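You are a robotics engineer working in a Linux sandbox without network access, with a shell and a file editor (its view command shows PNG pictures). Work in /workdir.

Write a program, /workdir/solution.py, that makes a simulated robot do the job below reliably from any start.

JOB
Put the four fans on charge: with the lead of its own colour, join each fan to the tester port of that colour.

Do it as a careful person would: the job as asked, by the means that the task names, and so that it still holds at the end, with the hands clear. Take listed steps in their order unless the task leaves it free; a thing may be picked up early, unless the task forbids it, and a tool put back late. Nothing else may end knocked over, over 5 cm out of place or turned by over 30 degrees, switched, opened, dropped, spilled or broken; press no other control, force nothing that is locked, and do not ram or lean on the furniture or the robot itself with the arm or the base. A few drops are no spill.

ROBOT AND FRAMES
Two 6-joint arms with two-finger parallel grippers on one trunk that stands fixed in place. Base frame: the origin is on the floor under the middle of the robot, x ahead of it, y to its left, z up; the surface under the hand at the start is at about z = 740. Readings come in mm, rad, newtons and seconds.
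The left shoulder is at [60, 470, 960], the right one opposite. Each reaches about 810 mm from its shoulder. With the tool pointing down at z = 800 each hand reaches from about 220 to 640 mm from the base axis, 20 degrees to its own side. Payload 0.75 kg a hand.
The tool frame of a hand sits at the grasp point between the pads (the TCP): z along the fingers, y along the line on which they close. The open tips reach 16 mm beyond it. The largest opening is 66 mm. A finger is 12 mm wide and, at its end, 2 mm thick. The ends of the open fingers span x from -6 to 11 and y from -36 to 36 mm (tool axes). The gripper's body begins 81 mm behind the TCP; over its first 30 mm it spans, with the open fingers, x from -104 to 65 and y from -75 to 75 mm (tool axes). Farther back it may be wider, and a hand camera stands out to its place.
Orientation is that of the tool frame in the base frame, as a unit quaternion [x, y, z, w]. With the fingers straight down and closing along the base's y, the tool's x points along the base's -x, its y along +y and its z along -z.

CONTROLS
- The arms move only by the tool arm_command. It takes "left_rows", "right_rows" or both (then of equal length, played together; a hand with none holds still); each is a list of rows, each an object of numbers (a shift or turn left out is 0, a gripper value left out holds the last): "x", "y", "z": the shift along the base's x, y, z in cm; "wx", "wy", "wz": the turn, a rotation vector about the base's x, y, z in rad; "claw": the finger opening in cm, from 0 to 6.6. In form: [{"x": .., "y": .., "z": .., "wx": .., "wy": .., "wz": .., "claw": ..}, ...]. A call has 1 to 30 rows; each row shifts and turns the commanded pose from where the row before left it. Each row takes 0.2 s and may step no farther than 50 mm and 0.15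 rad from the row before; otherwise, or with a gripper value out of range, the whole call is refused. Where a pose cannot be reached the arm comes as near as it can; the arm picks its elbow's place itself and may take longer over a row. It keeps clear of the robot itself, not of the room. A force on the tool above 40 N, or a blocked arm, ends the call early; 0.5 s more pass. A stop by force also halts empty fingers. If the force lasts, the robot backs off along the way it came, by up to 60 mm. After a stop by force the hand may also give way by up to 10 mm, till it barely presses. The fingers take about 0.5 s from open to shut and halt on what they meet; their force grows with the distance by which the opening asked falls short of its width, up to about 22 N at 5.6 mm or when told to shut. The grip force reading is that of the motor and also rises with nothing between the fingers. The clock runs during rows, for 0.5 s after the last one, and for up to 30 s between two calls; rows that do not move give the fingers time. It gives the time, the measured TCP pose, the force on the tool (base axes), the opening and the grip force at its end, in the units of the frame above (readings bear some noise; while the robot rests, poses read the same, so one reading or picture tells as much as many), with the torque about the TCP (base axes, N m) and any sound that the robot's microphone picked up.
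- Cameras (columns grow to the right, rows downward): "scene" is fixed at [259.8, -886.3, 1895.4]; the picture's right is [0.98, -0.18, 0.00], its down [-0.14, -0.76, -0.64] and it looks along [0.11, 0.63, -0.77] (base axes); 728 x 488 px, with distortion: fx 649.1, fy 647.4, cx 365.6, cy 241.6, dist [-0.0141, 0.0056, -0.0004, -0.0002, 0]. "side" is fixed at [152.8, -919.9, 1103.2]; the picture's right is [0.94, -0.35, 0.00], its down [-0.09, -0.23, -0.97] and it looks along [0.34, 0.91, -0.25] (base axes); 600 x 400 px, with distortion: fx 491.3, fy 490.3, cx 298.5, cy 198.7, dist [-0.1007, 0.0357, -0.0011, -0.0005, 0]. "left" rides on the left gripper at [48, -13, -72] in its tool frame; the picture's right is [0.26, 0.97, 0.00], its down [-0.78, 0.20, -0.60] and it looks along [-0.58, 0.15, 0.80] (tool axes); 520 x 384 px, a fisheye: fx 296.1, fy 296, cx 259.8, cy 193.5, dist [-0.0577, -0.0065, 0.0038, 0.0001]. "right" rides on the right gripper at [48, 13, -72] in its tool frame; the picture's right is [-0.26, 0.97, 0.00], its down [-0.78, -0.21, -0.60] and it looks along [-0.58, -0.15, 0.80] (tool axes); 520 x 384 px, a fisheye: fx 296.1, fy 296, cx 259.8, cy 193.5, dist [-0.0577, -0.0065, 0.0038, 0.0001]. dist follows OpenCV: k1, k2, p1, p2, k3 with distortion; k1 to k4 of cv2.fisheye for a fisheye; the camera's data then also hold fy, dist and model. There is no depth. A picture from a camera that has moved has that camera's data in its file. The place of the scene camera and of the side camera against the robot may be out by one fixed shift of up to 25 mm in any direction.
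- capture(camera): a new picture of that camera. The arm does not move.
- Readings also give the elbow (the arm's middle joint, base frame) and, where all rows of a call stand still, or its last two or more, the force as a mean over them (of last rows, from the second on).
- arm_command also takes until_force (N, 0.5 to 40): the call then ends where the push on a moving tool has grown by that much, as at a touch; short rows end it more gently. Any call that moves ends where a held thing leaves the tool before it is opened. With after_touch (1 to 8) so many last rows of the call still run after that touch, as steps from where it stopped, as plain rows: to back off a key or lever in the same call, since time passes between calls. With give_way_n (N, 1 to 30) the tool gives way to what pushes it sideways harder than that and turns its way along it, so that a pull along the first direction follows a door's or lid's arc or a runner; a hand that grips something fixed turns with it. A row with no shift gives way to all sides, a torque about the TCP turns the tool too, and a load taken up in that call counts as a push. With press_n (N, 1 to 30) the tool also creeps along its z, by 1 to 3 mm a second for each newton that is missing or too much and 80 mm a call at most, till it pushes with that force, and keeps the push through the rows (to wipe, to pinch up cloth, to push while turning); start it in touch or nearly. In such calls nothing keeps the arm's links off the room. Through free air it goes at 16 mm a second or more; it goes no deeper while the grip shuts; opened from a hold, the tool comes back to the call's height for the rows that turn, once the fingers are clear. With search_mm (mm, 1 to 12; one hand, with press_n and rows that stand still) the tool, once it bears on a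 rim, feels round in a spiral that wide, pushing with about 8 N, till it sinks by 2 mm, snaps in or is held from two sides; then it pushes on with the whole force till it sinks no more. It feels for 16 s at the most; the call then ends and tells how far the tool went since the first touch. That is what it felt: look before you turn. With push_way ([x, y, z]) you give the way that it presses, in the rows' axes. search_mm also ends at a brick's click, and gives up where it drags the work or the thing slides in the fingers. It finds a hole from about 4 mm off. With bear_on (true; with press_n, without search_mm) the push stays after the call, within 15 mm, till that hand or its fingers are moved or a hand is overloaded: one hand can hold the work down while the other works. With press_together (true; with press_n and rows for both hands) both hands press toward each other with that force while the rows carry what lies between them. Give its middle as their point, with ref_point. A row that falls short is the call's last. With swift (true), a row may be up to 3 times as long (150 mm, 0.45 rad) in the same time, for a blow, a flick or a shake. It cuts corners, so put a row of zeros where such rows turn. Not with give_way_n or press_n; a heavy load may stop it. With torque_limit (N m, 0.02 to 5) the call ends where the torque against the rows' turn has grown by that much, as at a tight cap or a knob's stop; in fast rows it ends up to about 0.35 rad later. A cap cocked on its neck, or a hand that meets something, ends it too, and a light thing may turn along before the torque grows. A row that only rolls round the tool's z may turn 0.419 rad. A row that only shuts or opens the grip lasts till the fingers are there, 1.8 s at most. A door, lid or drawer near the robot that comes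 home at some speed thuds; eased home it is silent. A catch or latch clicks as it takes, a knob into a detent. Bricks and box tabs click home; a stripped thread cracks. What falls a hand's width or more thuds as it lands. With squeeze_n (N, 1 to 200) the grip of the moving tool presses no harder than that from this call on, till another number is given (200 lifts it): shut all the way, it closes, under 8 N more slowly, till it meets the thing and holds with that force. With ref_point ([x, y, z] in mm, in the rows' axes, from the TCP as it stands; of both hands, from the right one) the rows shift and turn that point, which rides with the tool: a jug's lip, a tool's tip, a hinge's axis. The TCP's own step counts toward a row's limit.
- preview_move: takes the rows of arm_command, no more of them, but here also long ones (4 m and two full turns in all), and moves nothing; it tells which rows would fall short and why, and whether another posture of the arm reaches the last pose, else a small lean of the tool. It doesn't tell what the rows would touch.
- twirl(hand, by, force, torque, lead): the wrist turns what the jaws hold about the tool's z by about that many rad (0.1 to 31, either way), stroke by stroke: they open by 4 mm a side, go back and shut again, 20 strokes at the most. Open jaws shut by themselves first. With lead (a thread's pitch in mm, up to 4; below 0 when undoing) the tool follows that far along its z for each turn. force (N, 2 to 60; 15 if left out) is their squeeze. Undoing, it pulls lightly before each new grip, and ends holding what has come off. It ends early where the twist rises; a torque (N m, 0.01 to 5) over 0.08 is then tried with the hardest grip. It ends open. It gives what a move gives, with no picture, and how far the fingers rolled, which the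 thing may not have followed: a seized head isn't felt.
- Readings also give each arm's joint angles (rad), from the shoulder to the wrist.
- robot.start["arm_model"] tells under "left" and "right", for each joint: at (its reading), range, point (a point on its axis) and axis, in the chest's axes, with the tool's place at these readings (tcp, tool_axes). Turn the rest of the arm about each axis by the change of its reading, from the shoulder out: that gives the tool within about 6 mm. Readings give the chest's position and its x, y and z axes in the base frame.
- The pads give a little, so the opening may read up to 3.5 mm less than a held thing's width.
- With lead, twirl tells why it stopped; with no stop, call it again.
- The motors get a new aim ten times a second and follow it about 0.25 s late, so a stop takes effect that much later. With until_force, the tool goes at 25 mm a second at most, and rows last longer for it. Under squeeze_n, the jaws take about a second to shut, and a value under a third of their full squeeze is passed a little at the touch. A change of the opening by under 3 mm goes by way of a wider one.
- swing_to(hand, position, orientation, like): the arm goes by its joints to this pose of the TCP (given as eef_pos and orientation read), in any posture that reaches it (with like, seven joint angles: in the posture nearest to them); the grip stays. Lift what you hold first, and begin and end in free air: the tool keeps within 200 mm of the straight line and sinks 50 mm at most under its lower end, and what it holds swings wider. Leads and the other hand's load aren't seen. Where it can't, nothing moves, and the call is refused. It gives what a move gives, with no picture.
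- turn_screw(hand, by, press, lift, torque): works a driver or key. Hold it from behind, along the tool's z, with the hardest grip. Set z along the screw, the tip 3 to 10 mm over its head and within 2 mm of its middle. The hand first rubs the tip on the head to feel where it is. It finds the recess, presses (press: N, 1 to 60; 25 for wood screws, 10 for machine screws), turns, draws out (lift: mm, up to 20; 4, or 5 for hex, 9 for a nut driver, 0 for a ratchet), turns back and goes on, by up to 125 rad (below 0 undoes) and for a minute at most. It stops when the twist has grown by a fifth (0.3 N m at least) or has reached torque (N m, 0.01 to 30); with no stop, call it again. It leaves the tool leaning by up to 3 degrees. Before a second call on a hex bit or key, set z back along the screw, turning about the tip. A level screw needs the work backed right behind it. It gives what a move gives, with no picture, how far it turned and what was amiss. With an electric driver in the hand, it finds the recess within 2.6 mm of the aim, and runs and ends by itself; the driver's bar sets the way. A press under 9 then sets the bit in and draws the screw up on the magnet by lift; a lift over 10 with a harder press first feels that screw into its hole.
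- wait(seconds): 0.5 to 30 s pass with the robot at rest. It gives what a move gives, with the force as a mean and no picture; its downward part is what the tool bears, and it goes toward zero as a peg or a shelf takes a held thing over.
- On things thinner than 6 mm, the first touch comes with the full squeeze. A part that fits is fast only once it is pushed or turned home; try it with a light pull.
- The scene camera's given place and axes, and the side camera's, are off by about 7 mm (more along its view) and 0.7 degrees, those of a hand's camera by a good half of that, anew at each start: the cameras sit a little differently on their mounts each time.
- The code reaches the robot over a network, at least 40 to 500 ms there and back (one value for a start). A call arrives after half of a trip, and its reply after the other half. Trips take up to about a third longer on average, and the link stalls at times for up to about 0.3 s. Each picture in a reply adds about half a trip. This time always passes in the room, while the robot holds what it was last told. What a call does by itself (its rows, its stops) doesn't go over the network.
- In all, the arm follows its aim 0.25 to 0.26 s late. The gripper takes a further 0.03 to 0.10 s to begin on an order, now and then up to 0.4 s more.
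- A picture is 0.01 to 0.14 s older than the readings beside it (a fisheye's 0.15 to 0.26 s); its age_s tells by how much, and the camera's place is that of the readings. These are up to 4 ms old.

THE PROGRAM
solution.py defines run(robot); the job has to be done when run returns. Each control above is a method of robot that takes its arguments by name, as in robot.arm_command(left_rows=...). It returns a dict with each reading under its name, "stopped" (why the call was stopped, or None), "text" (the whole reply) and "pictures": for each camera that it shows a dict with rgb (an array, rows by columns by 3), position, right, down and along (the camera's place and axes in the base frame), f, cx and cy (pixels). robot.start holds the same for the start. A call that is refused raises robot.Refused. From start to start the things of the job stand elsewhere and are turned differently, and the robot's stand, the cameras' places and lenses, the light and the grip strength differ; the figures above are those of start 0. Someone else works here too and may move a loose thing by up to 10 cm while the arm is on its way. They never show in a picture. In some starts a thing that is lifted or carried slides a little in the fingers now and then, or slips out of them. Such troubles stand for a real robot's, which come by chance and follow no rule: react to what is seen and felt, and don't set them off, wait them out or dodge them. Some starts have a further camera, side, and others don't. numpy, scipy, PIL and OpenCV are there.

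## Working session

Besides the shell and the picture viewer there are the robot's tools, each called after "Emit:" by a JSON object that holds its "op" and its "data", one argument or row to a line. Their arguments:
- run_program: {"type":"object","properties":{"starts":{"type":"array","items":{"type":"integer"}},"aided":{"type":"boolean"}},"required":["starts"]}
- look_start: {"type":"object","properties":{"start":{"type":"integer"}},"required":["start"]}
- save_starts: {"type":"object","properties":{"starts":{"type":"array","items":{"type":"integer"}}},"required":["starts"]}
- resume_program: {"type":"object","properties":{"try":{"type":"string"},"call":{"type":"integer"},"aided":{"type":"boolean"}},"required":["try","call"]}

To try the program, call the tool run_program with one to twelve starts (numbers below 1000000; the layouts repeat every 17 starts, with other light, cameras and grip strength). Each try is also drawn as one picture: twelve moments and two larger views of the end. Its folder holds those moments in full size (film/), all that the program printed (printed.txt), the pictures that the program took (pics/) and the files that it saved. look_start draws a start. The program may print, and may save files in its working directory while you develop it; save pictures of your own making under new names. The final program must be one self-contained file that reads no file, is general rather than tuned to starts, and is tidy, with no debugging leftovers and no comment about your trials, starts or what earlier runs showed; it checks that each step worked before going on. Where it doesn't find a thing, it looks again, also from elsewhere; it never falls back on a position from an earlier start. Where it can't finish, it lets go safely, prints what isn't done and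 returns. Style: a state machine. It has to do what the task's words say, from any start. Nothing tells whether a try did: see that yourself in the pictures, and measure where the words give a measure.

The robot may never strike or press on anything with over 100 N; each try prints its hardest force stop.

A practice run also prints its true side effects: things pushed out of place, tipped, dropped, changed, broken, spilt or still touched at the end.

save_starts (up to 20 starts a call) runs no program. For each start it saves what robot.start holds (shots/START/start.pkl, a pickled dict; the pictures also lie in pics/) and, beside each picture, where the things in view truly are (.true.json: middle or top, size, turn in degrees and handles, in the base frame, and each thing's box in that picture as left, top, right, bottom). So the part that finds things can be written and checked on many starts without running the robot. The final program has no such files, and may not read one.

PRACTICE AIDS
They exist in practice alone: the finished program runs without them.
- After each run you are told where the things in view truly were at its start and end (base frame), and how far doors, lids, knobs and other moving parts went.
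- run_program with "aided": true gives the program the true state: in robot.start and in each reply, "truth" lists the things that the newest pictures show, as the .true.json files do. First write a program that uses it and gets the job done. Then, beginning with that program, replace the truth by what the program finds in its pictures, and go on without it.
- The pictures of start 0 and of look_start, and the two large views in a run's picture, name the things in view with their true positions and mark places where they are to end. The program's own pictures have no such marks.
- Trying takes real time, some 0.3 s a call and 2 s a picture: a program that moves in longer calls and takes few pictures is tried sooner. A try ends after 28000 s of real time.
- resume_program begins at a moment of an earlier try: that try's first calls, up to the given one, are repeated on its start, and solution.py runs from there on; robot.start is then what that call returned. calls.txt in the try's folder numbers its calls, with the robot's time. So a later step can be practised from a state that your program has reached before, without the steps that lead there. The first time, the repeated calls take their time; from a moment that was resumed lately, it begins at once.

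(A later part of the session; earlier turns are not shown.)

```bash
cd /workdir; cat src/a_base.py src/d_arm.py
```

```text
"""Join each of four fans to the tester port of its colour with the lead of that colour.

All places are in the bench frame: the origin lies on the table under the middle of the tester's
front, x points into the tester, y to the left and z up. Units are mm and rad. Each arm finds this
frame with its own camera and learns from it how far its readings are off.
"""
from collections import Counter, defaultdict, namedtuple
from copy import copy
from itertools import product

import cv2
import numpy as np
from scipy.ndimage import gaussian_filter1d
from scipy.optimize import least_squares
from scipy.sparse.csgraph import dijkstra
from scipy.spatial.transform import Rotation

TABLE_Z = 740.0
HUES = {"green": 139, "purple": 260, "blue": 218, "yellow": 47}
LEAD_SATURATIONS = {"green": 0.55, "purple": 0.5, "blue": 0.7, "yellow": 0.76}
CHROMA = {"green": (-0.6, 1.0, -0.4), "purple": (0.1, -1.0, 0.9),
          "blue": (-0.9, -0.1, 1.0), "yellow": (0.65, 0.35, -1.0)}
LIGHT = (1 / 3, 1 / 3, 1 / 3)
DARK = (-1 / 3, -1 / 3, -1 / 3)
X, Y, Z = np.eye(3)

# The tester, its ports, and the fans in their holders.
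TESTER_DEPTH, TESTER_HALF, TESTER_TOP = 120.0, 220.0, 55.1
PORT_YS, PORT_Z, PORT_RIM = (125.0, 42.0, -42.0, -125.0), 30.7, (7.31, 3.47)
PLATE_HALF, PLATE_ZS = 19.09, (15.12, 47.18)
LABEL_XS = (12.36, 31.15)
FAN_YS = (159.0, 53.0, -53.0, -159.0)
HOLDER_XS, HOLDER_HALF, HOLDER_TOP = (59.83, 103.44), 27.44, 93.0
HANDLE_XS, HANDLE_HALF, HANDLE_ROUND = (65.5, 97.4), 21.61, 3.0
SOCKET_Z, SOCKET_HOLE = 130.7, (4.79, 1.72)
HEAD_XS, HEAD_Z, HEAD_RADIUS = (65.3, 109.0), 213.5, 47.84
KNOB_XS, KNOB_RADIUS = (109.0, 122.0), 15.0
TAB_XS, TAB_END, TAB_TOP = (49.0, 71.0), 241.0, 6.0

# The table's near edge and its half length; the plate that the arms stand on (base frame).
TABLE_EDGE, TABLE_HALF = -235.0, 600.0
STAND_EDGE, STAND_TOP = 178.0, 828.0

# A plug's frame sits in the middle of its coloured body, with x toward the metal shell.
PlugShape = namedtuple("PlugShape", "length width height shell")
PLUGS = {"wide": PlugShape(28.0, 16.0, 9.0, 9.0), "narrow": PlugShape(28.0, 13.0, 8.2, 5.0)}
Plug = namedtuple("Plug", "colour kind pose score distance", defaults=(1.0, 0.0))
OTHER_END = {"wide": "narrow", "narrow": "wide"}
PLUG_ROUND, SLEEVE_LENGTH = 1.2, 11.0
LEAD_LENGTH = 460.0  # From the middle of one plug to the middle of the other.
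CLOSE_UP = 150.0  # From nearer than this, a picture shows which end of its lead a plug is and how it is tilted.
GLANCING = 0.13  # A glossy face seen at a flatter angle than this mirrors what lies behind it.

# The corner of the fingertips that lies lowest when the hand leans forward (tool frame).
TIP = np.array([8.45, 0.0, 16.0])


# ---------------------------------------------------------------- geometry

def unit(v):
    v = np.asarray(v, float)
    return v / np.maximum(np.linalg.norm(v, axis=-1, keepdims=True), 1e-12)


def turn(rotvec):
    return cv2.Rodrigues(np.asarray(rotvec, float))[0]


def frame(rotation=np.eye(3), place=(0, 0, 0)):
    pose = np.eye(4)
    pose[:3, :3], pose[:3, 3] = rotation, place
    return pose


def inverse(pose):
    return frame(pose[:3, :3].T, -pose[:3, :3].T @ pose[:3, 3])


def carry(pose, points):
    return np.asarray(points, float) @ pose[:3, :3].T + pose[:3, 3]


def nudged(pose, step):
    """The pose shifted by step[:3] and turned about its own origin by step[3:], in outer axes."""
    return frame(turn(step[3:]) @ pose[:3, :3], pose[:3, 3] + step[:3])


def shifted(pose, offset):
    return frame(pose[:3, :3], pose[:3, 3] + offset)


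def step_to(goal, pose):
    """The step that nudged() needs to take the pose to the goal."""
    rotvec = Rotation.from_matrix(goal[:3, :3] @ pose[:3, :3].T).as_rotvec()
    return np.r_[goal[:3, 3] - pose[:3, 3], rotvec]


def wrap(angle):
    return (angle + np.pi) % (2 * np.pi) - np.pi


def gap_between(first, second):
    return np.linalg.norm(first[:3, 3] - second[:3, 3])


def heading(yaw):
    return np.array([np.cos(yaw), np.sin(yaw), 0.0])


def yaw_of(pose):
    return np.arctan2(pose[1, 0], pose[0, 0])


def footprint(pose):
    """The level frame on the table under a pose."""
    return frame(turn(yaw_of(pose) * Z), pose[:3, 3] * (1, 1, 0))


def hand_pose(tip, yaw=0.0, lean=0.0, roll=0.0):
    """The tool pose with the fingertips at a place, leaning from the vertical toward a heading and to its left."""
    rotation = turn(yaw * Z) @ turn(roll * X) @ turn(-lean * Y) @ np.diag([-1.0, 1.0, -1.0])
    return frame(rotation, np.asarray(tip, float) - rotation @ TIP)


def box_corners(xs, ys, zs):
    return np.array([(x, y, z) for x in xs for y in ys for z in zs], float)


# ---------------------------------------------------------------- the arms

class Chain:
    """Forward and inverse kinematics of one arm, in the base frame."""

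    JOINTS = [0, 1, 3, 4, 5, 6]
    MASSES = np.array([0.8, 0.79, 0.32, 0.41, 0.115, 0.85])
    MARGINS = np.array([0.3, 0.02, 0.4, 0.12, 0.1, 0.1])
    LEAST_WRIST_BEND = 0.13  # Rows cannot take the wrist through its straight position.

    def __init__(self, start, side):
        model = start["arm_model"][side]
        chest = frame(np.array(start["chest axes"]).T, start["chest position"])
        self.rest = np.array(model["at"])[self.JOINTS]
        self.limits = np.array(model["range"])[self.JOINTS] + self.MARGINS[:, None] * (1, -1)
        self.limits[4, 0] = self.LEAST_WRIST_BEND
        self.points = carry(chest, np.array(model["point"])[self.JOINTS])
        self.axes = unit(np.array(model["axis"])[self.JOINTS] @ chest[:3, :3].T)
        u, _, v = np.linalg.svd(np.array(model["tool_axes"]).T)
        self.tool = chest @ frame(u @ v, model["tcp"])

    def forward(self, angles):
        """The tool's pose, and a point on each joint's axis and its direction."""
        pose, points, axes = np.eye(4), [], []
        for point, axis, angle in zip(self.points, self.axes, angles - self.rest):
            points.append(carry(pose, point))
            axes.append(pose[:3, :3] @ axis)
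            rotation = turn(axis * angle)
            pose = pose @ frame(rotation, point - rotation @ point)
        return pose @ self.tool, np.array(points), np.array(axes)

    def pose(self, angles):
        return self.forward(angles)[0]

    def jacobian(self, angles):
        pose, points, axes = self.forward(angles)
        return np.vstack([np.cross(axes, pose[:3, 3] - points).T, axes.T])

    def weight_torques(self, angles):
        pose, points, axes = self.forward(angles)
        middles = np.vstack([0.45 * points[:5] + 0.55 * points[1:], carry(pose, (-20, 0, -90))])
        moments = [(self.MASSES[i:, None] * (middles[i:] - points[i])).sum(0) for i in range(6)]
        return (np.cross(moments, -0.00981 * Z) * axes).sum(1)

    def _fold(self, wrist):
        """The arm's heading, the upper arm's lean and the elbow's bend that put the wrist at a place."""
        upper, fore = np.linalg.norm(self.points[[2, 4]] - self.points[[1, 2]], axis=1)
        x, y, z = wrist - self.points[1]
        bend = np.arccos(np.clip((x * x + y * y + z * z - upper ** 2 - fore ** 2) / (2 * upper * fore), -1, 1))
        lean = np.arctan2(np.hypot(x, y), z) - np.arctan2(fore * np.sin(bend), upper + fore * np.cos(bend))
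        return np.array([np.arctan2(y, x) * self.axes[0, 2], lean, bend])

    def solve(self, goal):
        """The joint angles for a pose. A second pass makes up for the rounding in the arm's model."""
        angles = self._closed_form(goal)
        return angles + wrap(angles - self._closed_form(self.pose(angles)))

    def _closed_form(self, goal):
        wrist = carry(goal @ inverse(self.tool), self.points[4])
        arm = self.rest[:3] + self._fold(wrist) - self._fold(self.points[4])
        pose, _, axes = self.forward(np.r_[arm, 0, 0, 0])
        basis = np.array([axes[3], axes[4], np.cross(axes[3], axes[4])])
        m = basis @ goal[:3, :3] @ pose[:3, :3].T @ basis.T
        twist, bend = np.arctan2(m[1, 0], -m[2, 0]), np.arccos(np.clip(m[0, 0], -1, 1))
        roll = np.arctan2(m[0, 1], m[0, 2]) * np.sign(axes[3] @ axes[5])
        return np.r_[arm, twist, bend, roll]

    def allows(self, angles):
        return bool(np.all((angles > self.limits[:, 0]) & (angles < self.limits[:, 1])))


class Calibration:
    """A Kalman filter on what lies between an arm's readings and its true pose in the bench frame."""

    SPREAD = np.r_[0.012, 0.015, 0.015, 0.04, 0.04, 0.04,      # joint offsets
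                   0.002, 0.003, 0.015, 0.015,                 # sag of four joints under weight
                   1.5, 1.5, 1.5, 0.004, 0.004, 0.004,         # place of the tool on the wrist
                   25, 25, 3, 0.004, 0.004, 0.03]              # place of the bench
    SLOP = np.diag(np.square([0.4, 0.4, 0.4, 0.0018, 0.0018, 0.0018]))

    def __init__(self, chain):
        self.chain = chain
        self.reset(np.array([0, 0, TABLE_Z]))

    def reset(self, bench_place):
        self.bench = frame(place=-np.asarray(bench_place, float))
        self.state = np.zeros(len(self.SPREAD))
        self.covariance = np.diag(self.SPREAD ** 2)

    def _bending(self, angles, state):
        return state[:6] + np.r_[0, state[6:10], 0] * self.chain.weight_torques(angles)

    def _ends(self, state):
        """The base's true pose in the bench frame, and the tool's on the wrist."""
        return nudged(np.eye(4), state[16:]) @ self.bench, nudged(np.eye(4), state[10:16])

    def true_pose(self, angles, read_pose=None, state=None):
        state = self.state if state is None else state
        base, tool = self._ends(state)
        pose = self.chain.pose(angles + self._bending(angles, state))
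        if read_pose is not None:
            pose = pose @ inverse(self.chain.pose(angles)) @ read_pose
        return base @ pose @ tool

    def angles_for(self, goal):
        """The joint readings at which the tool truly has this pose."""
        base, tool = self._ends(self.state)
        bent = self.chain.solve(inverse(base) @ goal @ inverse(tool))
        return bent - self._bending(bent - self.state[:6], self.state)

    def predict(self, angles, read_pose, mount):
        """A camera's true pose and how it depends on the state."""
        pose = self.true_pose(angles, read_pose) @ mount
        columns = [step_to(self.true_pose(angles, read_pose, self.state + probe) @ mount, pose) / probe.sum()
                   for probe in np.diag(0.01 * self.SPREAD)]
        return pose, np.array(columns).T

    def update(self, jacobian, information, pull):
        blur = np.linalg.inv(np.eye(6) + information @ self.SLOP)
        self.covariance = np.linalg.inv(np.linalg.inv(self.covariance) + jacobian.T @ blur @ information @ jacobian)
        self.state = self.state + self.covariance @ jacobian.T @ blur @ pull


class Arm:
    """Moves one arm to true poses in the bench frame, making up for its soft and sticky joints."""

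    FRICTION = np.array([0.003, 0.0195, 0.008, 0.0025, 0.004, 0.004])
    SAG = np.array([0.0, 0.0029, 0.0015, 0.0069, 0.0049, 0.0])
    STIFFNESS = np.array([135.0, 265.0, 250.0, 85.0, 200.0, 60.0])
    ROW_KEYS, ROW_UNITS, PAUSE = ("x", "y", "z", "wx", "wy", "wz"), (10, 10, 10, 1, 1, 1), np.zeros(6)

    def __init__(self, robot, side):
        self.robot, self.side = robot, side
        self.sign = 1 if side == "left" else -1
        self.chain = Chain(robot.start, side)
        self.calibration = Calibration(self.chain)
        self.held = None  # The plug in the fingers, with its pose in the tool frame.
        self.heard = set()
        self.refused = []  # Postures at which the robot would meet itself.
        self.dead_ends = []  # Postures to which there has lately been no way.
        self.note(robot.start)
        self.bias = np.zeros(6)
        # At the start, friction bears a part of the arm's weight.
        self.command = self.chain.pose(0.28 * self.angles + 0.72 * self.resting_aim(self.angles))
        self.usual_lag = np.zeros(3)
        self.slop = np.eye(4)
        picture = robot.start["pictures"].get(side) or robot.capture(camera=side)["pictures"][side]
        self.white = white_of(picture["rgb"])
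        self.read_mount = inverse(self.read_pose) @ View(picture, self.white).read_pose
        self.mount = self.read_mount

    def note(self, reply):
        side = self.side
        self.reply = reply
        self.read_pose = frame(Rotation.from_quat(reply[side + "_orientation"]).as_matrix(), reply[side + "_eef_pos"])
        self.angles = self.chain.solve(self.read_pose)
        self.opening = reply[side + "_width"]
        self.force = np.array(reply[side + "_ft_force"])
        self.heard |= {sound for sound in ("snap", "pop") if sound in str(reply.get("heard"))}

    @property
    def pose(self):
        return self.calibration.true_pose(self.angles, self.read_pose) @ self.slop

    @property
    def tip(self):
        return carry(self.pose, TIP)

    @property
    def shoulder(self):
        return carry(self.calibration.bench, self.chain.points[1])

    @property
    def aim(self):
        return self.chain.solve(self.command)

    @property
    def lag(self):
        return self.command[:3, 3] - self.read_pose[:3, 3]

    def resting_aim(self, angles):
        """The aim that holds the joints at these angles against the arm's weight."""
        return angles + self.bias - self.SAG * self.chain.weight_torques(angles)

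    def angles_for(self, goal):
        return self.calibration.angles_for(goal @ inverse(self.slop))

    def posture_for(self, goal):
        """The joint angles for a pose, or None if it is out of reach."""
        angles = self.angles_for(goal)
        return angles if self.chain.allows(angles) else None

    def balks_at(self, angles):
        return any(np.abs(angles - other)[:3].max() < 0.12 for other in self.refused + self.dead_ends)

    def jacobian(self, point):
        """How a point of the tool and the tool's axes follow the joints."""
        jacobian = self.chain.jacobian(self.angles)
        jacobian[:3] += np.cross(jacobian[3:].T, self.read_pose[:3, :3] @ point).T
        return np.kron(np.eye(2), (self.pose @ inverse(self.read_pose))[:3, :3]) @ jacobian

    def give(self):
        """By how many mm the fingertips yield to each newton from below."""
        return (self.jacobian(TIP)[2] ** 2 / self.STIFFNESS).sum() / 1000

    def rows_by(self, step, stride):
        """Rows that nudge the command by a step, in whole tenths of a mm, no farther than the stride at a time."""
        count = int(max(1, np.ceil(np.linalg.norm(step[:3]) / stride), np.ceil(np.linalg.norm(step[3:]) / 0.13)))
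        shifts = np.diff(np.round(np.linspace(np.zeros(3), step[:3], count + 1), 1), axis=0)
        self.command = nudged(self.command, np.r_[shifts.sum(0), step[3:]])
        return [np.r_[shift, step[3:] / count] for shift in shifts]

    def rows_to(self, aim, stride):
        return self.rows_by(step_to(self.chain.pose(aim), self.command), stride)

    def rows_along(self, shift, stride):
        return self.rows_by(np.r_[(self.read_pose @ inverse(self.pose))[:3, :3] @ shift, 0, 0, 0], stride)

    def send(self, rows, opening):
        """Make one call, unless the robot refuses it or foresees that it would fall short."""
        claw = {} if opening is None else {"claw": float(opening) / 10}
        steps = [dict(zip(self.ROW_KEYS, map(float, row / self.ROW_UNITS)), **claw) for row in rows]
        order = {self.side + "_rows": steps}
        try:
            far = np.linalg.norm(np.cumsum(rows, 0)[:, :3], axis=1).max() > 15
            if far and "fall short" in self.robot.preview_move(**order)["text"]:
                return False
            self.note(self.robot.arm_command(**order))
        except self.robot.Refused:
            return False
        return True

    def play(self, rows, opening=None, rest=0):
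        """Run the rows; tells whether the arm went all the way."""
        rows = rows + rest * [self.PAUSE]
        for first in range(0, len(rows), 30):
            if not self.send(rows[first:first + 30], opening):
                self.refused.append(self.aim)
                for row in rows[first:][::-1]:
                    self.command = nudged(self.command, -row)
                return False
            if self.reply["stopped"] or "out of reach" in self.reply["text"]:
                self.command = self.read_pose
                return False
        return True

    def follow(self, path, opening=None, stride=40.0, rest=0, touching=False):
        """Go through sets of joint angles, all joints moving evenly, so that the wrist bends as planned."""
        rows, aim, angles = [], self.aim, self.angles
        for target in path:
            lag = self.FRICTION * np.clip((target - angles) / 0.004, -1, 1)
            end = self.resting_aim(target) + lag
            step = step_to(self.chain.pose(end), self.chain.pose(aim))
            count = int(max(1.1 * np.linalg.norm(step[:3]) / stride, np.linalg.norm(step[3:]) / 0.115,
                            np.abs(end - aim).max() / 0.13)) + 1
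            rows += [self.PAUSE] if rows else []
            for between in np.linspace(aim, end, count + 1)[1:]:
                rows += self.rows_to(between, 48)
            aim, angles = end, target
        done = self.play(rows, opening, rest)
        if done and not touching:
            self.learn_bias(angles, 0.4 * (np.abs(lag) >= self.FRICTION))
        return done

    def move(self, *goals, **options):
        """A short move, which is left undone if it would take a joint past its limit."""
        path = [self.angles_for(goal) for goal in goals]
        if np.abs(np.diff([self.angles] + path, axis=0)).max() > np.pi:
            return False
        return self.follow(np.clip(path, *(self.chain.limits + (-0.05, 0.02)).T), **options)

    def learn_bias(self, wanted, gain):
        """Learn from a miss in free air. A large one shows that the robot aims elsewhere than was thought."""
        miss = step_to(self.chain.pose(wanted), self.read_pose)
        if np.linalg.norm(miss[:3]) > 15 or np.linalg.norm(miss[3:]) > 0.08:
            self.command = nudged(self.command, -miss)
        elif wanted[4] > 0.25:
            self.bias = np.clip(self.bias + gain * (wanted - self.angles), -0.03, 0.03)

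    def run_up(self, goal, offset):
        """Come to the goal slowly from an offset, so that each joint has taken up its friction on the way."""
        end = self.angles_for(goal)
        start = self.angles_for(shifted(goal, offset))
        aim = self.resting_aim(end) + self.FRICTION * np.clip((end - start) / 0.006, -1, 1)
        ramp = step_to(self.chain.pose(end), self.chain.pose(start)) * (1, 1, 1, 0, 0, 0)
        rows = self.rows_by(step_to(nudged(self.chain.pose(aim), -ramp), self.command), 30) + [self.PAUSE]
        done = self.play(rows + self.rows_by(ramp, 3))
        if done:
            self.learn_bias(end, 0.6)
        self.usual_lag = self.lag
        return done

    def creep(self, point, place, stride=3.0):
        """Carry on from a run-up till a point of the tool is at a place. A turn would make the wrist jump."""
        done = self.play(self.rows_along(place - carry(self.pose, point) + self.usual_lag - self.lag, stride))
        self.usual_lag = 0.55 * self.usual_lag + 0.45 * self.lag
        return done

    def push(self, point, shift, force):
        """Shift a point of the tool, and strain the joints so that it pushes with so much more force."""
        jacobian = self.jacobian(point)
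        change = np.linalg.solve(jacobian, np.r_[shift, 0, 0, 0]) + jacobian[:3].T @ force / 1000 / self.STIFFNESS
        return self.play(self.rows_to(self.aim + change, 1.5))

    def settle(self, goal, sink):
        """Come straight down to a pose from just above it, and a little beyond so as to touch."""
        return self.play(self.rows_along(carry(goal, TIP) - self.tip - sink * Z, 5))

    def relax(self):
        """Take the strain out of the joints, so that the hand stays put when it lets go."""
        self.play(self.rows_to(self.resting_aim(self.angles), 4))

    def grip(self, opening, rest=2):
        return self.play([], opening, rest)

    def capture(self):
        view = View(self.robot.capture(camera=self.side)["pictures"][self.side], self.white)
        view.read_tool = view.read_pose @ inverse(self.read_mount)
        view.pose = self.calibration.true_pose(self.angles, view.read_tool) @ self.slop @ self.mount
        return view

    def look(self):
        view = self.capture()
        return view.without(view.hull_mask(finger_solids(self.opening), self.mount, margin=3))
```

```bash
cd /workdir; cat src/e_plan.py src/g_skills.py
```

```text
# ---------------------------------------------------------------- planning

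LEAN = np.radians(32)  # So far the hand has to lean to clear the fans' heads when it plugs in.
GRIP_BEHIND = 2.0      # The fingertips take a plug so far behind its middle that they stay off the socket.
FOREARM_RADIUS = 36.0
ARCH_HALF = 235.0      # A lead that is plugged in at both ends arches over the table within so far of the middle.

Grip = namedtuple("Grip", "arm pose opening cost")


def upward_of(pose):
    """The steepest way up that keeps midway between the fingers."""
    return unit(Z - pose[2, 1] * pose[:3, 1])


def hover_over(pose):
    return shifted(pose, 30 * upward_of(pose) - 8 * pose[:3, 2])


def drawn_back(pose):
    return shifted(pose, -32 * pose[:3, 2])


def under_arches(places):
    return (np.abs(places[..., 1]) < ARCH_HALF) & (places[..., 0] < TESTER_DEPTH)


def before_ports(place):
    return abs(place[1]) < PORT_YS[0] + 55 and -130 < place[0] < 0


def cheapest(grips):
    return min(filter(None, grips), key=lambda grip: grip.cost, default=None)


class Room:
    """What an arm has to keep clear of, and ways round it."""

    def __init__(self, stand_edge):
        self.stand_edge = stand_edge
        self.seated = {}

    def distance(self, points):
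        x, y, z = points.T
        gaps = [distance_to_bench(points), outside(x - self.stand_edge, z - STAND_TOP + TABLE_Z)]
        for plug in self.seated.values():
            px, py, pz = plug.pose[:3, 3]
            gaps.append(outside(beyond(x - px, (-40, 14)), np.abs(y - py) - 8, np.abs(z - pz) - 5))
        return np.min(gaps, 0)

    def clearance(self, arm, angles, opening):
        """The gap between the room and the hand, the forearm and what is held. The fingers may touch the table."""
        pose = arm.calibration.true_pose(angles)
        body = carry(pose, HAND_BODY)
        elbow, wrist = carry(arm.calibration.bench, arm.chain.forward(angles)[1][[2, 4]])
        points = [finger_points(opening)] + (plug_solids(arm.held) + [nose_of(arm.held)] if arm.held else [])
        return min(self.distance(np.vstack([body, carry(pose, np.vstack(points))])).min(), body[:, 2].min(),
                   self.distance(np.linspace(elbow, wrist, 15)).min() - FOREARM_RADIUS)

    def room_at(self, arm, pose, opening):
        angles = arm.posture_for(pose)
        return -np.inf if angles is None or arm.balks_at(angles) else self.clearance(arm, angles, opening)

    def anchor_of(self, plug):
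        """The other end of a plug's lead, if that is plugged in."""
        return self.seated.get((plug.colour, OTHER_END[plug.kind]))

    def slack(self, plug, places):
        """How much cable would be left over with a plug at these places."""
        anchor = self.anchor_of(plug)
        if anchor is None:
            return np.full(np.shape(places)[:-1], LEAD_LENGTH)
        return LEAD_LENGTH - 70 - np.linalg.norm(places - carry(anchor.pose, -45 * X), axis=-1)

    def leg_cost(self, arm, ends, opening, height, least):
        """The length of a move by the joints, with more for going low or close by things; infinite if blocked."""
        first, last = (arm.calibration.true_pose(angles) for angles in ends)
        length = np.linalg.norm(step_to(last, first) * (1, 1, 1, 90, 90, 90)) + 30 * abs(ends[1][3] - ends[0][3])
        count = int(length / 18) + 1
        cost = 30.0
        for angles in np.linspace(*ends, 2 * count + 1)[1::2]:
            gap = self.clearance(arm, angles, opening)
            tip = carry(arm.calibration.true_pose(angles), TIP)
            if gap < least or tip[2] < min(25, carry(first, TIP)[2] - 2):
                return np.inf
            toll = 1 + max(0, 35 - gap) / 8 + 2 * (tip[2] < height - 20)
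            if arm.held:
                slack, slack_now = self.slack(arm.held, np.array([tip, arm.tip]))
                if slack < min(0, slack_now - 12):
                    return np.inf
                trails_over_bench = distance_to_bench(tip[None] * (1, 1, 0) + 20 * Z)[0] < 25
                toll += 6 * trails_over_bench + max(0, 50 - slack) / 15
            cost += toll * length / count
        return cost

    def route(self, arm, goal, opening, height):
        """Sets of joint angles that take the arm to a pose with its fingertips at about this height, or None."""
        end = arm.posture_for(goal)
        if end is None or self.clearance(arm, end, opening) < -3:
            return None
        nodes = [arm.angles, end]
        for pose in (arm.pose, goal):
            tip = carry(pose, TIP)
            raised = shifted(pose, max(0, height - tip[2]) * Z)
            outward = np.sign(tip[1]) * Y
            stops = [raised, shifted(raised, 130 * outward), shifted(pose, 130 * outward + 30 * Z),
                     shifted(raised, -70 * X), shifted(pose, -70 * X), shifted(pose, -70 * pose[:3, 2]),
                     shifted(pose, (-80, 0, height) + 290 * outward - tip)]
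            stops += [hand_pose((x, 0, z) + 340 * outward, 0, 0.3) for x in (-70, 90) for z in (height, 280)]
            nodes += [angles for angles in map(arm.posture_for, stops) if not (angles is None or arm.balks_at(angles))]
        gaps = [self.clearance(arm, angles, opening) for angles in nodes]
        least = min(12, gaps[0] - 2, gaps[1] - 2)
        nodes = [angles for angles, gap in zip(nodes, gaps) if gap >= least]
        poses = [arm.calibration.true_pose(angles) for angles in nodes]
        costs = np.array([[30 + np.linalg.norm(step_to(a, b) * (1, 1, 1, 90, 90, 90)) for a in poses] for b in poses])
        checked = set()
        while True:
            total, before = dijkstra(costs, indices=0, return_predecessors=True)
            if np.isinf(total[1]):
                return None
            order = [1]
            while order[0] != 0:
                order.insert(0, before[order[0]])
            legs = [leg for leg in zip(order, order[1:]) if leg not in checked]
            if not legs:
                return [nodes[i] for i in order[1:]]
            for a, b in legs:
                costs[a, b] = self.leg_cost(arm, (nodes[a], nodes[b]), opening, height, least)
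                checked.add((a, b))

    def viewpoint(self, arm, spot):
        """A pose from which the hand's camera has a clear view of a spot, as straight down as can be, or None."""
        x, y, _ = spot - arm.shoulder
        choices = product((0, 0.6, -0.6, 1.3, -1.3, 2.0, -2.0), (-0.3, 0.0, 0.3, -0.7), (250, 330, 180))
        for swing, lean, distance in sorted(choices, key=lambda c: abs(c[0]) + abs(c[1] + 0.3) + abs(c[2] - 250) / 150):
            pose = hand_pose((0, 0, 0), np.arctan2(y, x) + swing, lean)
            camera = pose @ arm.mount
            eye = spot - distance * unit(camera[:3, 2] - 0.15 * camera[:3, 1])
            pose = shifted(pose, eye - camera[:3, 3])
            if self.distance(np.linspace(spot, eye, 30)).min() > 0 and self.room_at(arm, pose, 66) > 25:
                return pose
        return None

    def check_grip(self, arm, pose, opening, cost):
        """A grip with the fingers at this pose, if the arm has room for it and for coming down to it."""
        low, high = arm.posture_for(pose), arm.posture_for(hover_over(pose))
        if low is None or high is None or np.abs(high - low).max() > 1.0 or arm.balks_at(high):
            return None
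        gap = min(self.clearance(arm, angles, opening) for angles in (low, high))
        reach = np.linalg.norm(pose[:3, 3] - arm.shoulder) + 0.3 * gap_between(pose, arm.pose)
        return Grip(arm, pose, opening, cost + max(0, 16 - gap) / 8 + reach / 1000) if gap > 4 else None

    def plugging_grip(self, arm, plug, roll):
        """A grip from behind with which the hand can plug in. The jaws straighten a plug that lies a little askew."""
        shape, pitch = PLUGS[plug.kind], tilt_of(plug)[0]
        place = plug.pose[:3, 3] * (1, 1, 0) + level_of(plug) * Z
        lying = resting(shape, place, yaw_of(plug.pose), pitch if pitch > 0.15 else 0, roll)
        tip, opening = (-GRIP_BEHIND, 0, -shape.height / 2), shape.width + 17 - 10 * abs(roll)
        choices = [(lying @ hand_pose(tip, skew, LEAN + more), 5 * more + 2 * abs(skew))
                   for skew, more in product((0, 0.15, -0.15, 0.3, -0.3), (0, 0.08))]
        return cheapest(self.check_grip(arm, pose, opening, cost) for pose, cost in choices)

    def first_choice(self, arm, costs, pose_for, opening):
        """The cheapest grip among some choices, for each of which there is a cost and a pose."""
        best = None
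        for choice in sorted(costs, key=costs.get):
            if best and costs[choice] + 0.7 >= best.cost:
                break
            best = cheapest([best, self.check_grip(arm, pose_for(*choice), opening, costs[choice])])
        return best

    def any_grip(self, arm, plug, opening):
        """The most upright grip across a plug that the arm has room for."""
        def pose_for(flip, skew, lean, roll):
            pose = hand_pose((0, 0, 0), yaw_of(plug.pose) + flip + skew, lean, roll)
            tips = carry(pose, fingertips(opening))
            return shifted(pose, np.r_[plug.pose[:2, 3] - tips[:, :2].mean(0), level_of(plug) - tips[:, 2].min()])

        choices = product((0, np.pi), (0, 0.25, -0.25), (0.2, 0.55, -0.2, -0.5), (0, 0.2, -0.2))
        costs = {choice: np.abs(np.subtract(choice, (0, 0, 0.3, 0))) @ (0.15, 2, 0.5, 3) for choice in choices}
        return self.first_choice(arm, costs, pose_for, opening)

    def pressing_grip(self, arm, plug):
        """The most upright pose that the arm has room for with its shut fingertips on top of a plug."""
        def pose_for(ahead, yaw, lean, roll):
            pose = hand_pose((0, 0, 0), yaw, lean, roll)
            top = carry(plug.pose, ahead * X) + depth_of(PLUGS[plug.kind], plug.pose[:3, :3]) * Z
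            tips = carry(pose, fingertips(0))
            touch = np.average(tips, 0, np.exp(-tips[:, 2]))
            return shifted(pose, np.r_[top[:2], max(top[2], 8)] - touch)

        choices = product((0, 7), np.radians(np.arange(-180, 180, 15)), (0.3, 0.55, 0.15, 0, -0.15, -0.3, -0.45),
                          (0, 0.3, -0.3, 0.55, -0.55, 0.75, -0.75))
        costs = {choice: np.abs(np.subtract(choice, (0, 0, 0.3, 0))) @ (0.04, 0.1, 0.5, 1.5) for choice in choices}
        return self.first_choice(arm, costs, pose_for, 0)
# ---------------------------------------------------------------- getting about and taking bearings

PARK_HEIGHT, CRUISE_HEIGHT = 290.0, 170.0
PARK_ASIDE, REST_ASIDE = 420.0, 540.0

# Fingertips, heading and lean of the left hand; the right hand's are mirrored.
CALIBRATION_VIEWS = [((-110, 90, 110), 0.0, LEAN), ((-90, 200, 120), -0.44, 0.17), ((-100, 60, 150), 0.44, 0.35)]


class Surveyor:
    """Moves the arms about and finds out where the bench stands."""

    def __init__(self, robot):
        self.robot = robot
        self.arms = {side: Arm(robot, side) for side in ("left", "right")}
        self.bench_place, self.room = None, None
        self.port_colours, self.fan_colours = None, [None] * len(FAN_YS)

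    def parking_pose(self, arm, aside=PARK_ASIDE):
        return arm.calibration.bench @ hand_pose((300, arm.sign * aside, TABLE_Z + PARK_HEIGHT))

    def clear_start(self, arm):
        """Rise above the fans, wherever they stand, and go to the arm's own side."""
        raised = shifted(arm.pose, max(0, PARK_HEIGHT - arm.tip[2]) * Z)
        arm.move(raised, self.parking_pose(arm))

    def park(self, arm, aside=PARK_ASIDE):
        goal = self.parking_pose(arm, aside)
        return gap_between(arm.pose, goal) < 70 or any(self.go(arm, goal, CRUISE_HEIGHT, 66) for _ in range(3))

    def travel(self, arm, goal, height=CRUISE_HEIGHT, opening=None):
        """Go to a pose by a free way, with the other arm parked. Tells whether the arm got there."""
        parked = all(self.park(other) for other in self.arms.values() if other is not arm)
        return parked and self.go(arm, goal, height, opening)

    def go(self, arm, goal, height, opening):
        arm.slop = np.eye(4)
        path = self.room.route(arm, goal, max(arm.opening, opening or 0), height)
        return path is not None and arm.follow(path, opening, stride=30 if arm.held else 40, rest=1)

    def calibrate(self, arm):
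        """Find the camera on the hand and the bench in the camera, then refine both from further poses."""
        if not (any(self.measure_mount(arm) for _ in range(3)) and self.find_bench(arm)):
            return False
        for (x, y, z), yaw, lean in CALIBRATION_VIEWS:
            if self.travel(arm, hand_pose((x, arm.sign * y, z), arm.sign * yaw, lean), z):
                self.track(arm, arm.look(), (10, 6, 3, 2, 2))
        return True

    def measure_mount(self, arm):
        shots = []
        for opening in (30, 66):
            arm.grip(opening)
            shots.append((arm.capture(), arm.opening))
        mount = find_mount(shots, arm.read_mount)
        if mount is not None:
            arm.mount = mount
        return mount is not None

    def find_bench(self, arm):
        """Sweep the camera along the table until all the ports have shown, and take a first bearing."""
        arm.calibration.reset(TABLE_Z * Z)
        arm.slop = np.eye(4)
        middle = 50 if self.bench_place is None else self.bench_place[1]
        places = {}
        for aside in (20, -70, 120, -160, 220, 20):
            arm.move(hand_pose((295, middle + arm.sign * aside, 160), 0, np.radians(34)), rest=1)
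            view = arm.look()
            plates = find_plates(view)
            places.update({colour: view.on_plane(pixel, 2, PORT_Z) for colour, pixel in plates.items()})
            if len(places) == len(PORT_YS):
                self.port_colours = sorted(places, key=lambda colour: -places[colour][1])
                self.bench_place = np.mean(list(places.values()), 0) * (1, 1, 0) + TABLE_Z * Z
                self.room = Room(STAND_EDGE - self.bench_place[0])
            if self.port_colours and len(plates) >= 2 and self.take_bearing(arm, view, plates):
                return True
        return False

    def take_bearing(self, arm, view, plates):
        points = np.array([(0, PORT_YS[self.port_colours.index(colour)], PORT_Z) for colour in plates])
        pixels = np.array(list(plates.values()))
        calibration = arm.calibration
        calibration.reset(self.bench_place)
        pose, jacobian = calibration.predict(arm.angles, view.read_tool, arm.mount)
        root = np.linalg.cholesky(jacobian @ calibration.covariance @ jacobian.T)
        result = least_squares(lambda u: np.r_[(view.project(points, nudged(pose, root @ u)) - pixels).ravel(), u],
                               np.zeros(6))
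        view.pose = nudged(pose, root @ result.x)
        if result.cost < 40:
            self.read_fans(view)
            if self.track(arm, view, (12, 8, 4, 2, 2), root @ result.x):
                return True
        calibration.reset(TABLE_Z * Z)
        return False

    def read_fans(self, view):
        self.fan_colours = [colour or read_fan_colour(view, y) for colour, y in zip(self.fan_colours, FAN_YS)]

    def track(self, arm, view, reaches=(5, 3, 2, 2), start=None):
        """Find the camera's true pose from the edges of the bench, and learn from it."""
        calibration = arm.calibration
        pose, jacobian = calibration.predict(arm.angles, view.read_tool, arm.mount)
        covariance = jacobian @ calibration.covariance @ jacobian.T + calibration.SLOP
        edges = bench_edges(pose[:3, 3], self.port_colours, self.fan_colours)
        fit = fit_edges(self.past_plugs(arm, view), edges, lambda step: nudged(pose, step), covariance, reaches, start)
        if fit.matched.sum() < max(30, 0.55 * fit.seen.sum()):
            return False
        calibration.update(jacobian, fit.information, fit.pull)
        view.pose = nudged(pose, fit.step)
        arm.slop = inverse(calibration.true_pose(arm.angles, view.read_tool)) @ view.pose @ inverse(arm.mount)
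        self.read_fans(view)
        return True

    def past_plugs(self, arm, view):
        """The part of a picture that no plug in a socket or in the fingers hides."""
        plugs = list(self.room.seated.values())
        if arm.held:
            plugs.append(arm.held._replace(pose=view.pose @ inverse(arm.mount) @ arm.held.pose))
        return view.without(view.hull_mask([solid for plug in plugs for solid in plug_solids(plug, 25)], margin=3))

    def seat_of(self, colour, kind):
        """The pose of a plug in its socket."""
        ys, colours = (PORT_YS, self.port_colours) if kind == "wide" else (FAN_YS, self.fan_colours)
        return seated_pose(kind, ys[colours.index(colour)])

    def fan_shift(self, arm, view, colour):
        """How far a fan's socket is from its usual place: the fan stands loose in its holder."""
        edges = bench_edges(view.pose[:3, 3], self.port_colours, [c if c == colour else None for c in self.fan_colours])
        edges.items = [item for item in edges.items if item[-1].split()[0] in ("handle", "socket", "head")]
        seat = self.seat_of(colour, "narrow")
        view = self.past_plugs(arm, view)
        fit = fit_edges(view, edges.done(), lambda step: seat @ inverse(nudged(seat, step)) @ view.pose,
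                        spread(1.5, 1.5, 0.5, 0.02, 0.03, 0.03), (6, 4, 2, 2))
        mouth = PLUGS["narrow"].length / 2 * X
        return carry(nudged(seat, fit.step), mouth) - carry(seat, mouth)
```

```bash
cd /workdir; cat dev/harness.py dev/stub.py dev/res.sh dev/brief.sh; ls runs/053_start142 runs/053_start142/ck | head -80
```

```text
"""dev runner: logs states, calls and pictures; pickles the job at every state."""
import sys;sys.path.insert(0,'/workdir/dev')
import lib
from lib import *
import os,time,traceback,copy
def P(p):
    e=Rotation.from_matrix(p[:3,:3]).as_euler('ZYX',degrees=True);return '%s ypr%s'%(p[:3,3].round(1),e.round(1))
def PP(p): return 'None' if p is None else '%s%s %s s%.2f d%d'%(p.colour[0],p.kind[0],P(p.pose),p.score,p.distance)
class Link:
    def __init__(s,robot,n0=0): s.r=robot;s.start=robot.start;s.Refused=robot.Refused;s.n=n0;s.last=robot.start;s.pic=None
    def __getattr__(s,n):
        if n.startswith('__'): raise AttributeError(n)
        def f(**k):
            r=getattr(s.r,n)(**k);s.n+=1
            if n=='preview_move':
                if 'fall short' in r['text']:print('   !call',s.n,'stopped None heard None reach',r['text'][:160])
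                return r
            if 'clock' in r:s.last=r
            if n=='capture':s.pic=r
            if r.get('stopped') or r.get('heard') or 'out of reach' in r.get('text',''):
                print('   !call',s.n,'stopped',r.get('stopped'),'heard',r.get('heard'),'reach' if 'out of reach' in r['text'] else '')
            return r
        return f
VIEWS=[];STATE=['']
def flush():
    os.makedirs('dbg',exist_ok=True);os.makedirs('views',exist_ok=True)
    while VIEWS:
        v=VIEWS.pop(0);im=bgr(v,2)
        if hasattr(v,'edges'):overlay(v,v.edges,v.pose,v.fit,2,im)
        if hasattr(v,'fan'):overlay(v,v.fan[0],v.fan[2],v.fan[1],2,im)
        if v.tag=='pick' and v.last:v.plug=v.last[0]
        del v.last
        for p in getattr(v,'found',[])+([v.plug] if hasattr(v,'plug') else []):draw_plug(im,v,p,2)
        if hasattr(v,'held'):draw_plug(im,v,v.held,2,v.mount)
        cv2.imwrite('dbg/%04d_%s.jpg'%(v.n,v.tag),im,[1,85])
        pickle.dump({k:x for k,x in v.__dict__.items() if k not in('image','hsv','usable','edges','fan')}|{'usable':np.packbits(v.usable)},open('views/%04d_%s.pkl'%(v.n,v.tag),'wb'))
def wrap_(cls,name,after=None,before=None):
    f=getattr(cls,name)
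    def g(*a,**k):
        if before:before(*a,**k)
        r=f(*a,**k)
        if after:after(r,*a,**k)
        return r
    g.__name__=name;setattr(cls,name,g)
def instrument():
    def looked(v,arm):
        flush();v.n=arm.robot.n;v.tag=STATE[0];v.mount=arm.mount;v.side=arm.side;v.pic=arm.robot.pic['pictures'][arm.side];v.white=arm.white;v.held0=arm.held;v.opening=arm.opening;v.truth=arm.robot.pic.get('truth');v.found=[];v.last=[];VIEWS.append(v)
    wrap_(Arm,'look',looked)
    f=lib.find_plugs
    def fp(view,*a,**k):
        r=f(view,*a,**k);view.__dict__.setdefault('found',[]).extend(r);return r
    lib.find_plugs=fp
    L={}
    def hook(name,after):
        f=getattr(lib,name)
        def g(*a,**k):
            r=f(*a,**k);after(r,*a,**k);return r
        setattr(lib,name,g)
    hook('fit_edges',lambda r,v,e,pc,*a:L.update(edges=e,fit=r,pc=pc))
    hook('fit_plug',lambda r,v,*a:v.last.__setitem__(slice(None),[r]))
    hook('fit_held_plug',lambda r,v,*a:setattr(v,'held',r))
    hook('shows_plug',lambda r,v,p:(r is not True or STATE[0]!='inspect') and print('  shows',v.n,p[:2],r))
    wrap_(Surveyor,'track',lambda r,s,arm,v,*a:v.__dict__.update(edges=L['edges'],fit=L['fit']))
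    wrap_(Surveyor,'fan_shift',lambda r,s,arm,v,c:setattr(v,'fan',(L['edges'],L['fit'],L['pc'](L['fit'].step))))
    wrap_(TableMap,'note',lambda r,m,v,*a:print('  look',v.n,'eye',v.pose[:3,3].round(),' | '.join('%s%s %d,%d,%d s%.2f%s'%(p.colour[0],p.kind[0],*p.pose[:2,3],np.degrees(yaw_of(p.pose)),p.score,' p%d r%d'%tuple(np.degrees(tilt_of(p)))*int(np.abs(tilt_of(p)).max()>.2)+' TOP'*bool(level_of(p))) for p in getattr(v,'found',[]))))
    wrap_(Worker,'look_at',before=lambda s,spot:print('  look_at',spot[:2]))
    wrap_(Surveyor,'go',lambda r,s,arm,goal,*a:(not r or gap_between(goal,arm.pose)>8) and print('  go',arm.side,r,'goal',carry(goal,TIP).round(),'miss',step_to(goal,arm.pose)[:3].round(),'q',arm.angles))
    wrap_(Surveyor,'track',lambda r,s,arm,v,*a:(not r or STATE[0]!='prepare') and print('  track',v.n,r,v.fit.matched.sum(),v.fit.seen.sum(),v.fit.step[:3]))
    wrap_(Surveyor,'fan_shift',lambda r,s,arm,v,c:print('  fan',r,v.fan[1].matched.sum(),v.fan[1].seen.sum()))
    wrap_(Worker,'straddle',lambda r,s,g,p:print('  straddle','blind' if r is p else PP(r),'tip',g.arm.tip,'rel',None if r is None else carry(inverse(footprint(r.pose)),g.arm.tip),'F',g.arm.force))
    wrap_(Worker,'pinch',lambda r,s,arm,p:print('  grasp',r is not None,'w',arm.opening,'hand roll %d'%np.degrees(np.arcsin(arm.pose[2,1]))))
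    wrap_(Worker,'lift',lambda r,s,arm,p:print('  lifted w',arm.opening,P(CARRIER@arm.held.pose)))
    wrap_(Worker,'wring',lambda r,s,arm,p:print('  wring',r))
    wrap_(Worker,'wringing_way',lambda r,s,arm,p:print('  wway',len(r),r and P(r[-1]@arm.held.pose)))
    wrap_(Worker,'take_from_socket',lambda r,s,arm,p:print('  unplug',r,arm.tip))
    wrap_(Worker,'holds_well',lambda r,s,arm,v:print('  held',v.n,r,P(CARRIER@v.held.pose),'s%.2f'%v.held.score,'w',arm.opening))
    M=[None];F=open('follow.txt','w',buffering=1);Q=[0]
    def fb(arm,path,*a,**k):Q[0]=np.array(path[-2]) if len(path)>1 else arm.angles
    wrap_(Arm,'follow',lambda r,arm,path,*a,**k:r and not k.get('touching') and print(arm.sign,*np.r_[Q[0],path[-1],arm.aim,arm.angles].round(5),k.get('stride',40),k.get('rest',0),file=F),fb)
    def ph(s,arm,mouth):M[0]=mouth
    def done(r,s,arm,mouth):M[0]=None;print('  push_home',r,'held',arm.held[:2])
    wrap_(Worker,'push_home',done,ph)
    def st(tag):return lambda r,arm,pt,*a,**k:M[0] is not None and print('   ',tag,(carry(arm.pose,pt)-M[0]).round(1),'F',arm.force,'w',arm.opening)
    wrap_(Arm,'creep',st('creep'));wrap_(Arm,'push',st('push'))
    wrap_(Worker,'handy_place',lambda r,s,a,p:print('  handy',0.0,None if r is None else P(r@a.held.pose)))
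    wrap_(Worker,'draw_out',lambda r,s,a:print('  draw_out',r,a.tip))
    wrap_(Worker,'drag',lambda r,s,g,p:print('  drag',r,'from',p.pose[:2,3],'to',g.arm.tip))
def dump(job,name):
    link=job.robot;job.robot=None
    for a in job.arms.values():a.robot=None;a.reply={k:v for k,v in a.reply.items() if k!='pictures'}
    pur=job.purpose;job.purpose=pur and pur.__name__
    pickle.dump((job,name),open('ck/%04d.pkl'%link.n,'wb'))
    job.robot=link;job.purpose=pur
    for a in job.arms.values():a.robot=link
def main(robot,resume=None,limit=400,hook=None):
    out=sys.stdout;sys.stdout=open('out.txt','w',buffering=1);os.makedirs('ck',exist_ok=True);instrument();cv2.setNumThreads(1)
    if resume:
        d,n=resume;link=Link(robot,n);job,name=pickle.load(open(glob.glob('/workdir/runs/%03d_start%d'%d if isinstance(d,tuple) else '/workdir/runs/%03d_*'%d)[0]+'/ck/%04d.pkl'%n,'rb'))
        job.__dict__.setdefault('feels',defaultdict(list));job.__dict__.setdefault('restarts',Counter())
        job.robot=link;job.purpose=job.purpose and getattr(job,job.purpose)
        for a in job.arms.values():a.robot=link;a.__dict__.setdefault('refused',[]);a.__dict__.setdefault('dead_ends',[])
        state=getattr(job,name)
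    else:
        link=Link(robot);job=Job(link);state=job.prepare
    try:
        for i in range(limit):
            if hook:state=hook(job,state)
            if not state:break
            name=STATE[0]=state.__name__;dump(job,name);t=time.process_time()
            print('== %s call %d t=%.0f'%(name,link.n,link.last['clock']),job.key,'sb %.1f'%job.setbacks[job.key],
                  ('%s %s %s c%.1f'%(PP(job.plug),job.purpose.__name__,job.grip.arm.side,job.grip.cost) if name in('pick','free') else PP(job.plug) if name=='approach' else ''))
            state=state()
            if time.process_time()-t>6:print('  cpu %.1f'%(time.process_time()-t))
    except Exception:
        traceback.print_exc(file=sys.stdout);out.write(traceback.format_exc()[-400:])
    flush();n=len(job.room.seated) if job.room else -1
    print('END seated',n,'calls',link.n,'t',link.last['clock'],dict(job.setbacks));out.write('seated %d t=%.0f sb=%.1f\n'%(n,link.last['clock'],sum(job.setbacks.values())))
import sys;sys.path.insert(0,'/workdir/dev')
import harness
def run(robot): harness.main(robot)
#!/bin/bash
# res.sh run start call [limit]
printf "import sys;sys.path.insert(0,'/workdir/dev')\nimport harness\ndef run(robot): harness.main(robot,resume=(($1,$2),$3),limit=${4:-400})\n" > /workdir/solution.py
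#!/bin/bash
# brief.sh run-pattern : compact log
for d in /workdir/runs/$1*; do echo "#### $(basename $d)"; python3 - "$d/out.txt" ${2:-0} ${3:-99999} <<'P'
import re,sys
lo,hi=int(sys.argv[2]),int(sys.argv[3]);call=0;line=''
def num(s): return [round(float(x)) for x in re.findall(r'-?\d+\.?\d*(?:e[-+]\d+)?',s)]
def out(s):
    global line
    if lo<=call<=hi: line+=s
for l in open(sys.argv[1]):
    m=re.match(r"== (\w+) call (\d+) t=\d+ (\(.*?\)|None) sb ([\d.]+)(.*)",l)
    if m:
        st,call,key,sb,r=m.groups();call=int(call);key=''.join(w[0] for w in re.findall(r'\w+',key))
        if st=='find': out('\n%d %s(%s)'%(call,key,sb))
        elif st in('approach',):
            n=num(r);out(' A%d[%s %d,%d,%d y%d%s]'%(call,r[1:3],*n[:4],' p%d r%d'%(n[4],n[5]) if max(map(abs,n[4:6]))>12 else '') if len(n)>5 else ' A')
        elif st in('pick','free'):
            n=num(r);w=r.split();out(' %s%d[%d,%d,%d y%d%s %s %s %s]'%(st,call,*n[:4],' p%d r%d'%(n[4],n[5]) if max(map(abs,n[4:6]))>12 else '',w[-5],w[-3][:3],w[-2][0]))
        elif st in('inspect','finish','relocate','restart','straighten'): out(' %s%d'%(st,call))
        continue
    l=l.strip()
    if l.startswith('straddle None'): out(' NOSTRADDLE')
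    elif l.startswith('straddle blind'): out(' blind')
    elif l.startswith('grasp'): w=l.split();out(' g%s%s%s'%('' if w[1]=='True' else 'FAIL',w[3],'@'+w[-1] if len(w)==7 and abs(int(w[-1]))>5 else ''))
    elif l.startswith(('wring','unplug')): out(' '+l.split()[0]+('' if 'True' in l else 'FAIL'))
    elif l.startswith('held') and 'False' in l: n=num(l);out(' BADHOLD%d[%d,%d p%d]'%(n[0],n[1],n[3],n[5]))
    elif l.startswith('push_home'): out(' IN' if 'True' in l else ' MISS')
    elif l.startswith('handy'): n=num(l);out(' handy%s[%s]'%(' tilt' if not l.startswith('handy 0.0') else '','%d,%d y%d'%(n[1],n[2],n[4]) if len(n)>4 else None))
    elif l.startswith('!call'):
        if 'heard snap' not in l: out(' !%d:%s'%(num(l)[0],'STOP' if 'stopped None' not in l else 'reach' if 'reach' in l else l.split('heard ')[1].strip()))
    elif l.startswith('go') : out(' go%s%s'%('FAIL' if 'False' in l else 'miss',num(l)[:3] if 'False' in l else num(l)[3:6]))
    elif l.startswith('drag'): out(' drag%s%s'%('' if 'True' in l else 'FAIL',num(l)[2:4]))
    elif l.startswith('draw_out'): out(' draw_out'+('' if 'True' in l else 'FAIL'))
    elif l.startswith('shows'): out(' shows:'+''.join(w[0] for w in re.findall(r"'(\w+)'",l))+l.split()[-1][0])
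    elif l.startswith('track') and 'False' in l: out(' NOTRACK')
    elif l.startswith('look '): out('.')
    elif l.startswith(('END','Traceback','Not done','File')) or 'Error' in l: line+='\n'+l[:200]
print(line.strip())
P
done
runs/053_start142:
calls.txt
ck
dbg
film
film.png
follow.txt
out.txt
pics
printed.txt
solution.py
views

runs/053_start142/ck:
0000.pkl
0040.pkl
0060.pkl
0063.pkl
0074.pkl
0076.pkl
0093.pkl
0096.pkl
0107.pkl
0109.pkl
0127.pkl
0132.pkl
0143.pkl
0145.pkl
0164.pkl
0167.pkl
0177.pkl
0179.pkl
0198.pkl
0206.pkl
0209.pkl
0220.pkl
0222.pkl
0240.pkl
0249.pkl
0252.pkl
0257.pkl
0267.pkl
0269.pkl
0288.pkl
0291.pkl
0301.pkl
0303.pkl
0322.pkl
0327.pkl
0334.pkl
0337.pkl
0340.pkl
0352.pkl
0364.pkl
0378.pkl
0381.pkl
0391.pkl
0405.pkl
0408.pkl
0411.pkl
0418.pkl
0421.pkl
0424.pkl
0438.pkl
0441.pkl
0447.pkl
0460.pkl
0467.pkl
0475.pkl
0484.pkl
0487.pkl
0494.pkl
0497.pkl
0500.pkl
0513.pkl
0524.pkl
0538.pkl
0541.pkl
0552.pkl
0566.pkl
```

```bash
cd /workdir; grep -n "call 198" -A32 runs/053_start142/out.txt | cut -c1-220; sed -n 205,224p runs/053_start142/calls.txt | cut -c1-300; ls runs/053_start142/dbg | awk '$0>"0195" && $0<"0245"'
```

```text
108:== choose call 198 t=241 ('blue', 'wide') sb 0.0 
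109-  look_at [  45. -335.]
110-  look 201 eye [  -8. -333.  248.] bn 33,-344,-48 s1.00 | yn 15,-292,-20 s0.88
111-  look_at [110. 300.]
112-  look 206 eye [ 45. 279. 326.] gn -44,224,48 s0.49 | pn -44,270,82 s0.87
113-== find call 206 t=254 ('green', 'narrow') sb 0.0 
114-== approach call 206 t=254 ('green', 'narrow') sb 0.0 gn [-44.2 224.2   4.3] ypr[49.  0.  0.] s0.49 d338
115-  look 209 eye [-93. 148.  93.] gn -43,225,47 s1.00 | pn -44,272,83 s1.00
116-== pick call 209 t=262 ('green', 'narrow') sb 0.0 gn [-43.8 225.2   4. ] ypr[47.9  0.5  0.5] s1.00 d127 deliver left c0.4
117-  straddle gn [-42.9 226.5   3.9] ypr[48.3  0.5  0.3] s1.00 d104 tip [-45.43 224.06   1.41] rel [-3.54  0.24  1.41] F [-5.5  2.9  9.8]
118-  grasp True w 12.4 hand roll 0
119-   !call 220 stopped stopped in row 4 (left hand): the force on the tool passed its limit at 68 N (the readings are from after the stop); the commanded pose is now the measured one heard None 
120-  lifted w 13.0 [4.  0.  4.2] ypr[ 0.   0.9 -0. ]
121-== deliver call 220 t=273 ('green', 'narrow') sb 0.0 
122-== insert call 222 t=279 ('green', 'narrow') sb 0.0 
123-  track 223 True 157 166 [-0.17  0.27 -0.16]
124-  held 223 True [ 1.3 -0.1  3.9] ypr[ 0.5  1.2 -0.1] s0.75 w 13.0
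125-  track 227 True 104 121 [-0.95 -0.34  0.35]
126-  held 227 True [2.7 0.4 3.8] ypr[ 0.2  0.9 -0.6] s0.68 w 12.8
127-  fan [ 0.05 -0.21 -0.03] 2 5
128-    creep [-3.9  2.3 -1.7] F [0.2 1.4 0.5] w 12.9
129-    creep [-2.7  2.5 -6.5] F [-2.2  3.9  0.6] w 12.7
130-    creep [-0.8 -0.4 -5.8] F [-6.7  3.8  0.3] w 12.7
131-    push [-0.4 -0.9 -5.8] F [-11.3   3.5  -1. ] w 12.8
132-    push [-0.4 -1.3 -5.6] F [-13.5   3.7   0.4] w 13.2
133-    push [-0.1 -1.6 -5.7] F [-18.4   3.6   1.6] w 12.9
134-  push_home False held ('green', 'narrow')
135-  track 240 True 150 158 [ 0.32  0.23 -0.13]
136-  held 240 False [7.3 1.1 0.7] ypr[  0.5 -15.5  -0.8] s0.71 w 12.8
137-== relocate call 240 t=298 ('green', 'narrow') sb 1.0 
138-  handy 0.0 [-60.  350.    4.1] ypr[67.5  0.   0. ]
139-== choose call 249 t=311 ('green', 'narrow') sb 1.5 
140-  look_at [-65. 345.]
205 253.8 s arm_command
206 253.8 s capture
207 256.1 s preview_move
208 262.1 s arm_command
209 262.2 s capture
210 262.5 s preview_move
211 264.2 s arm_command
212 265.4 s arm_command
213 265.5 s preview_move
214 266.9 s arm_command
215 267.0 s capture
216 268.3 s arm_command
217 269.7 s arm_command
218 270.7 s arm_command
219 270.8 s preview_move
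220 272.7 s arm_command
221 274.5 s preview_move
222 279.3 s arm_command
223 279.4 s capture
224 279.9 s preview_move
0201_choose.jpg
0206_choose.jpg
0209_approach.jpg
0215_pick.jpg
0223_insert.jpg
0227_insert.jpg
0240_insert.jpg
```

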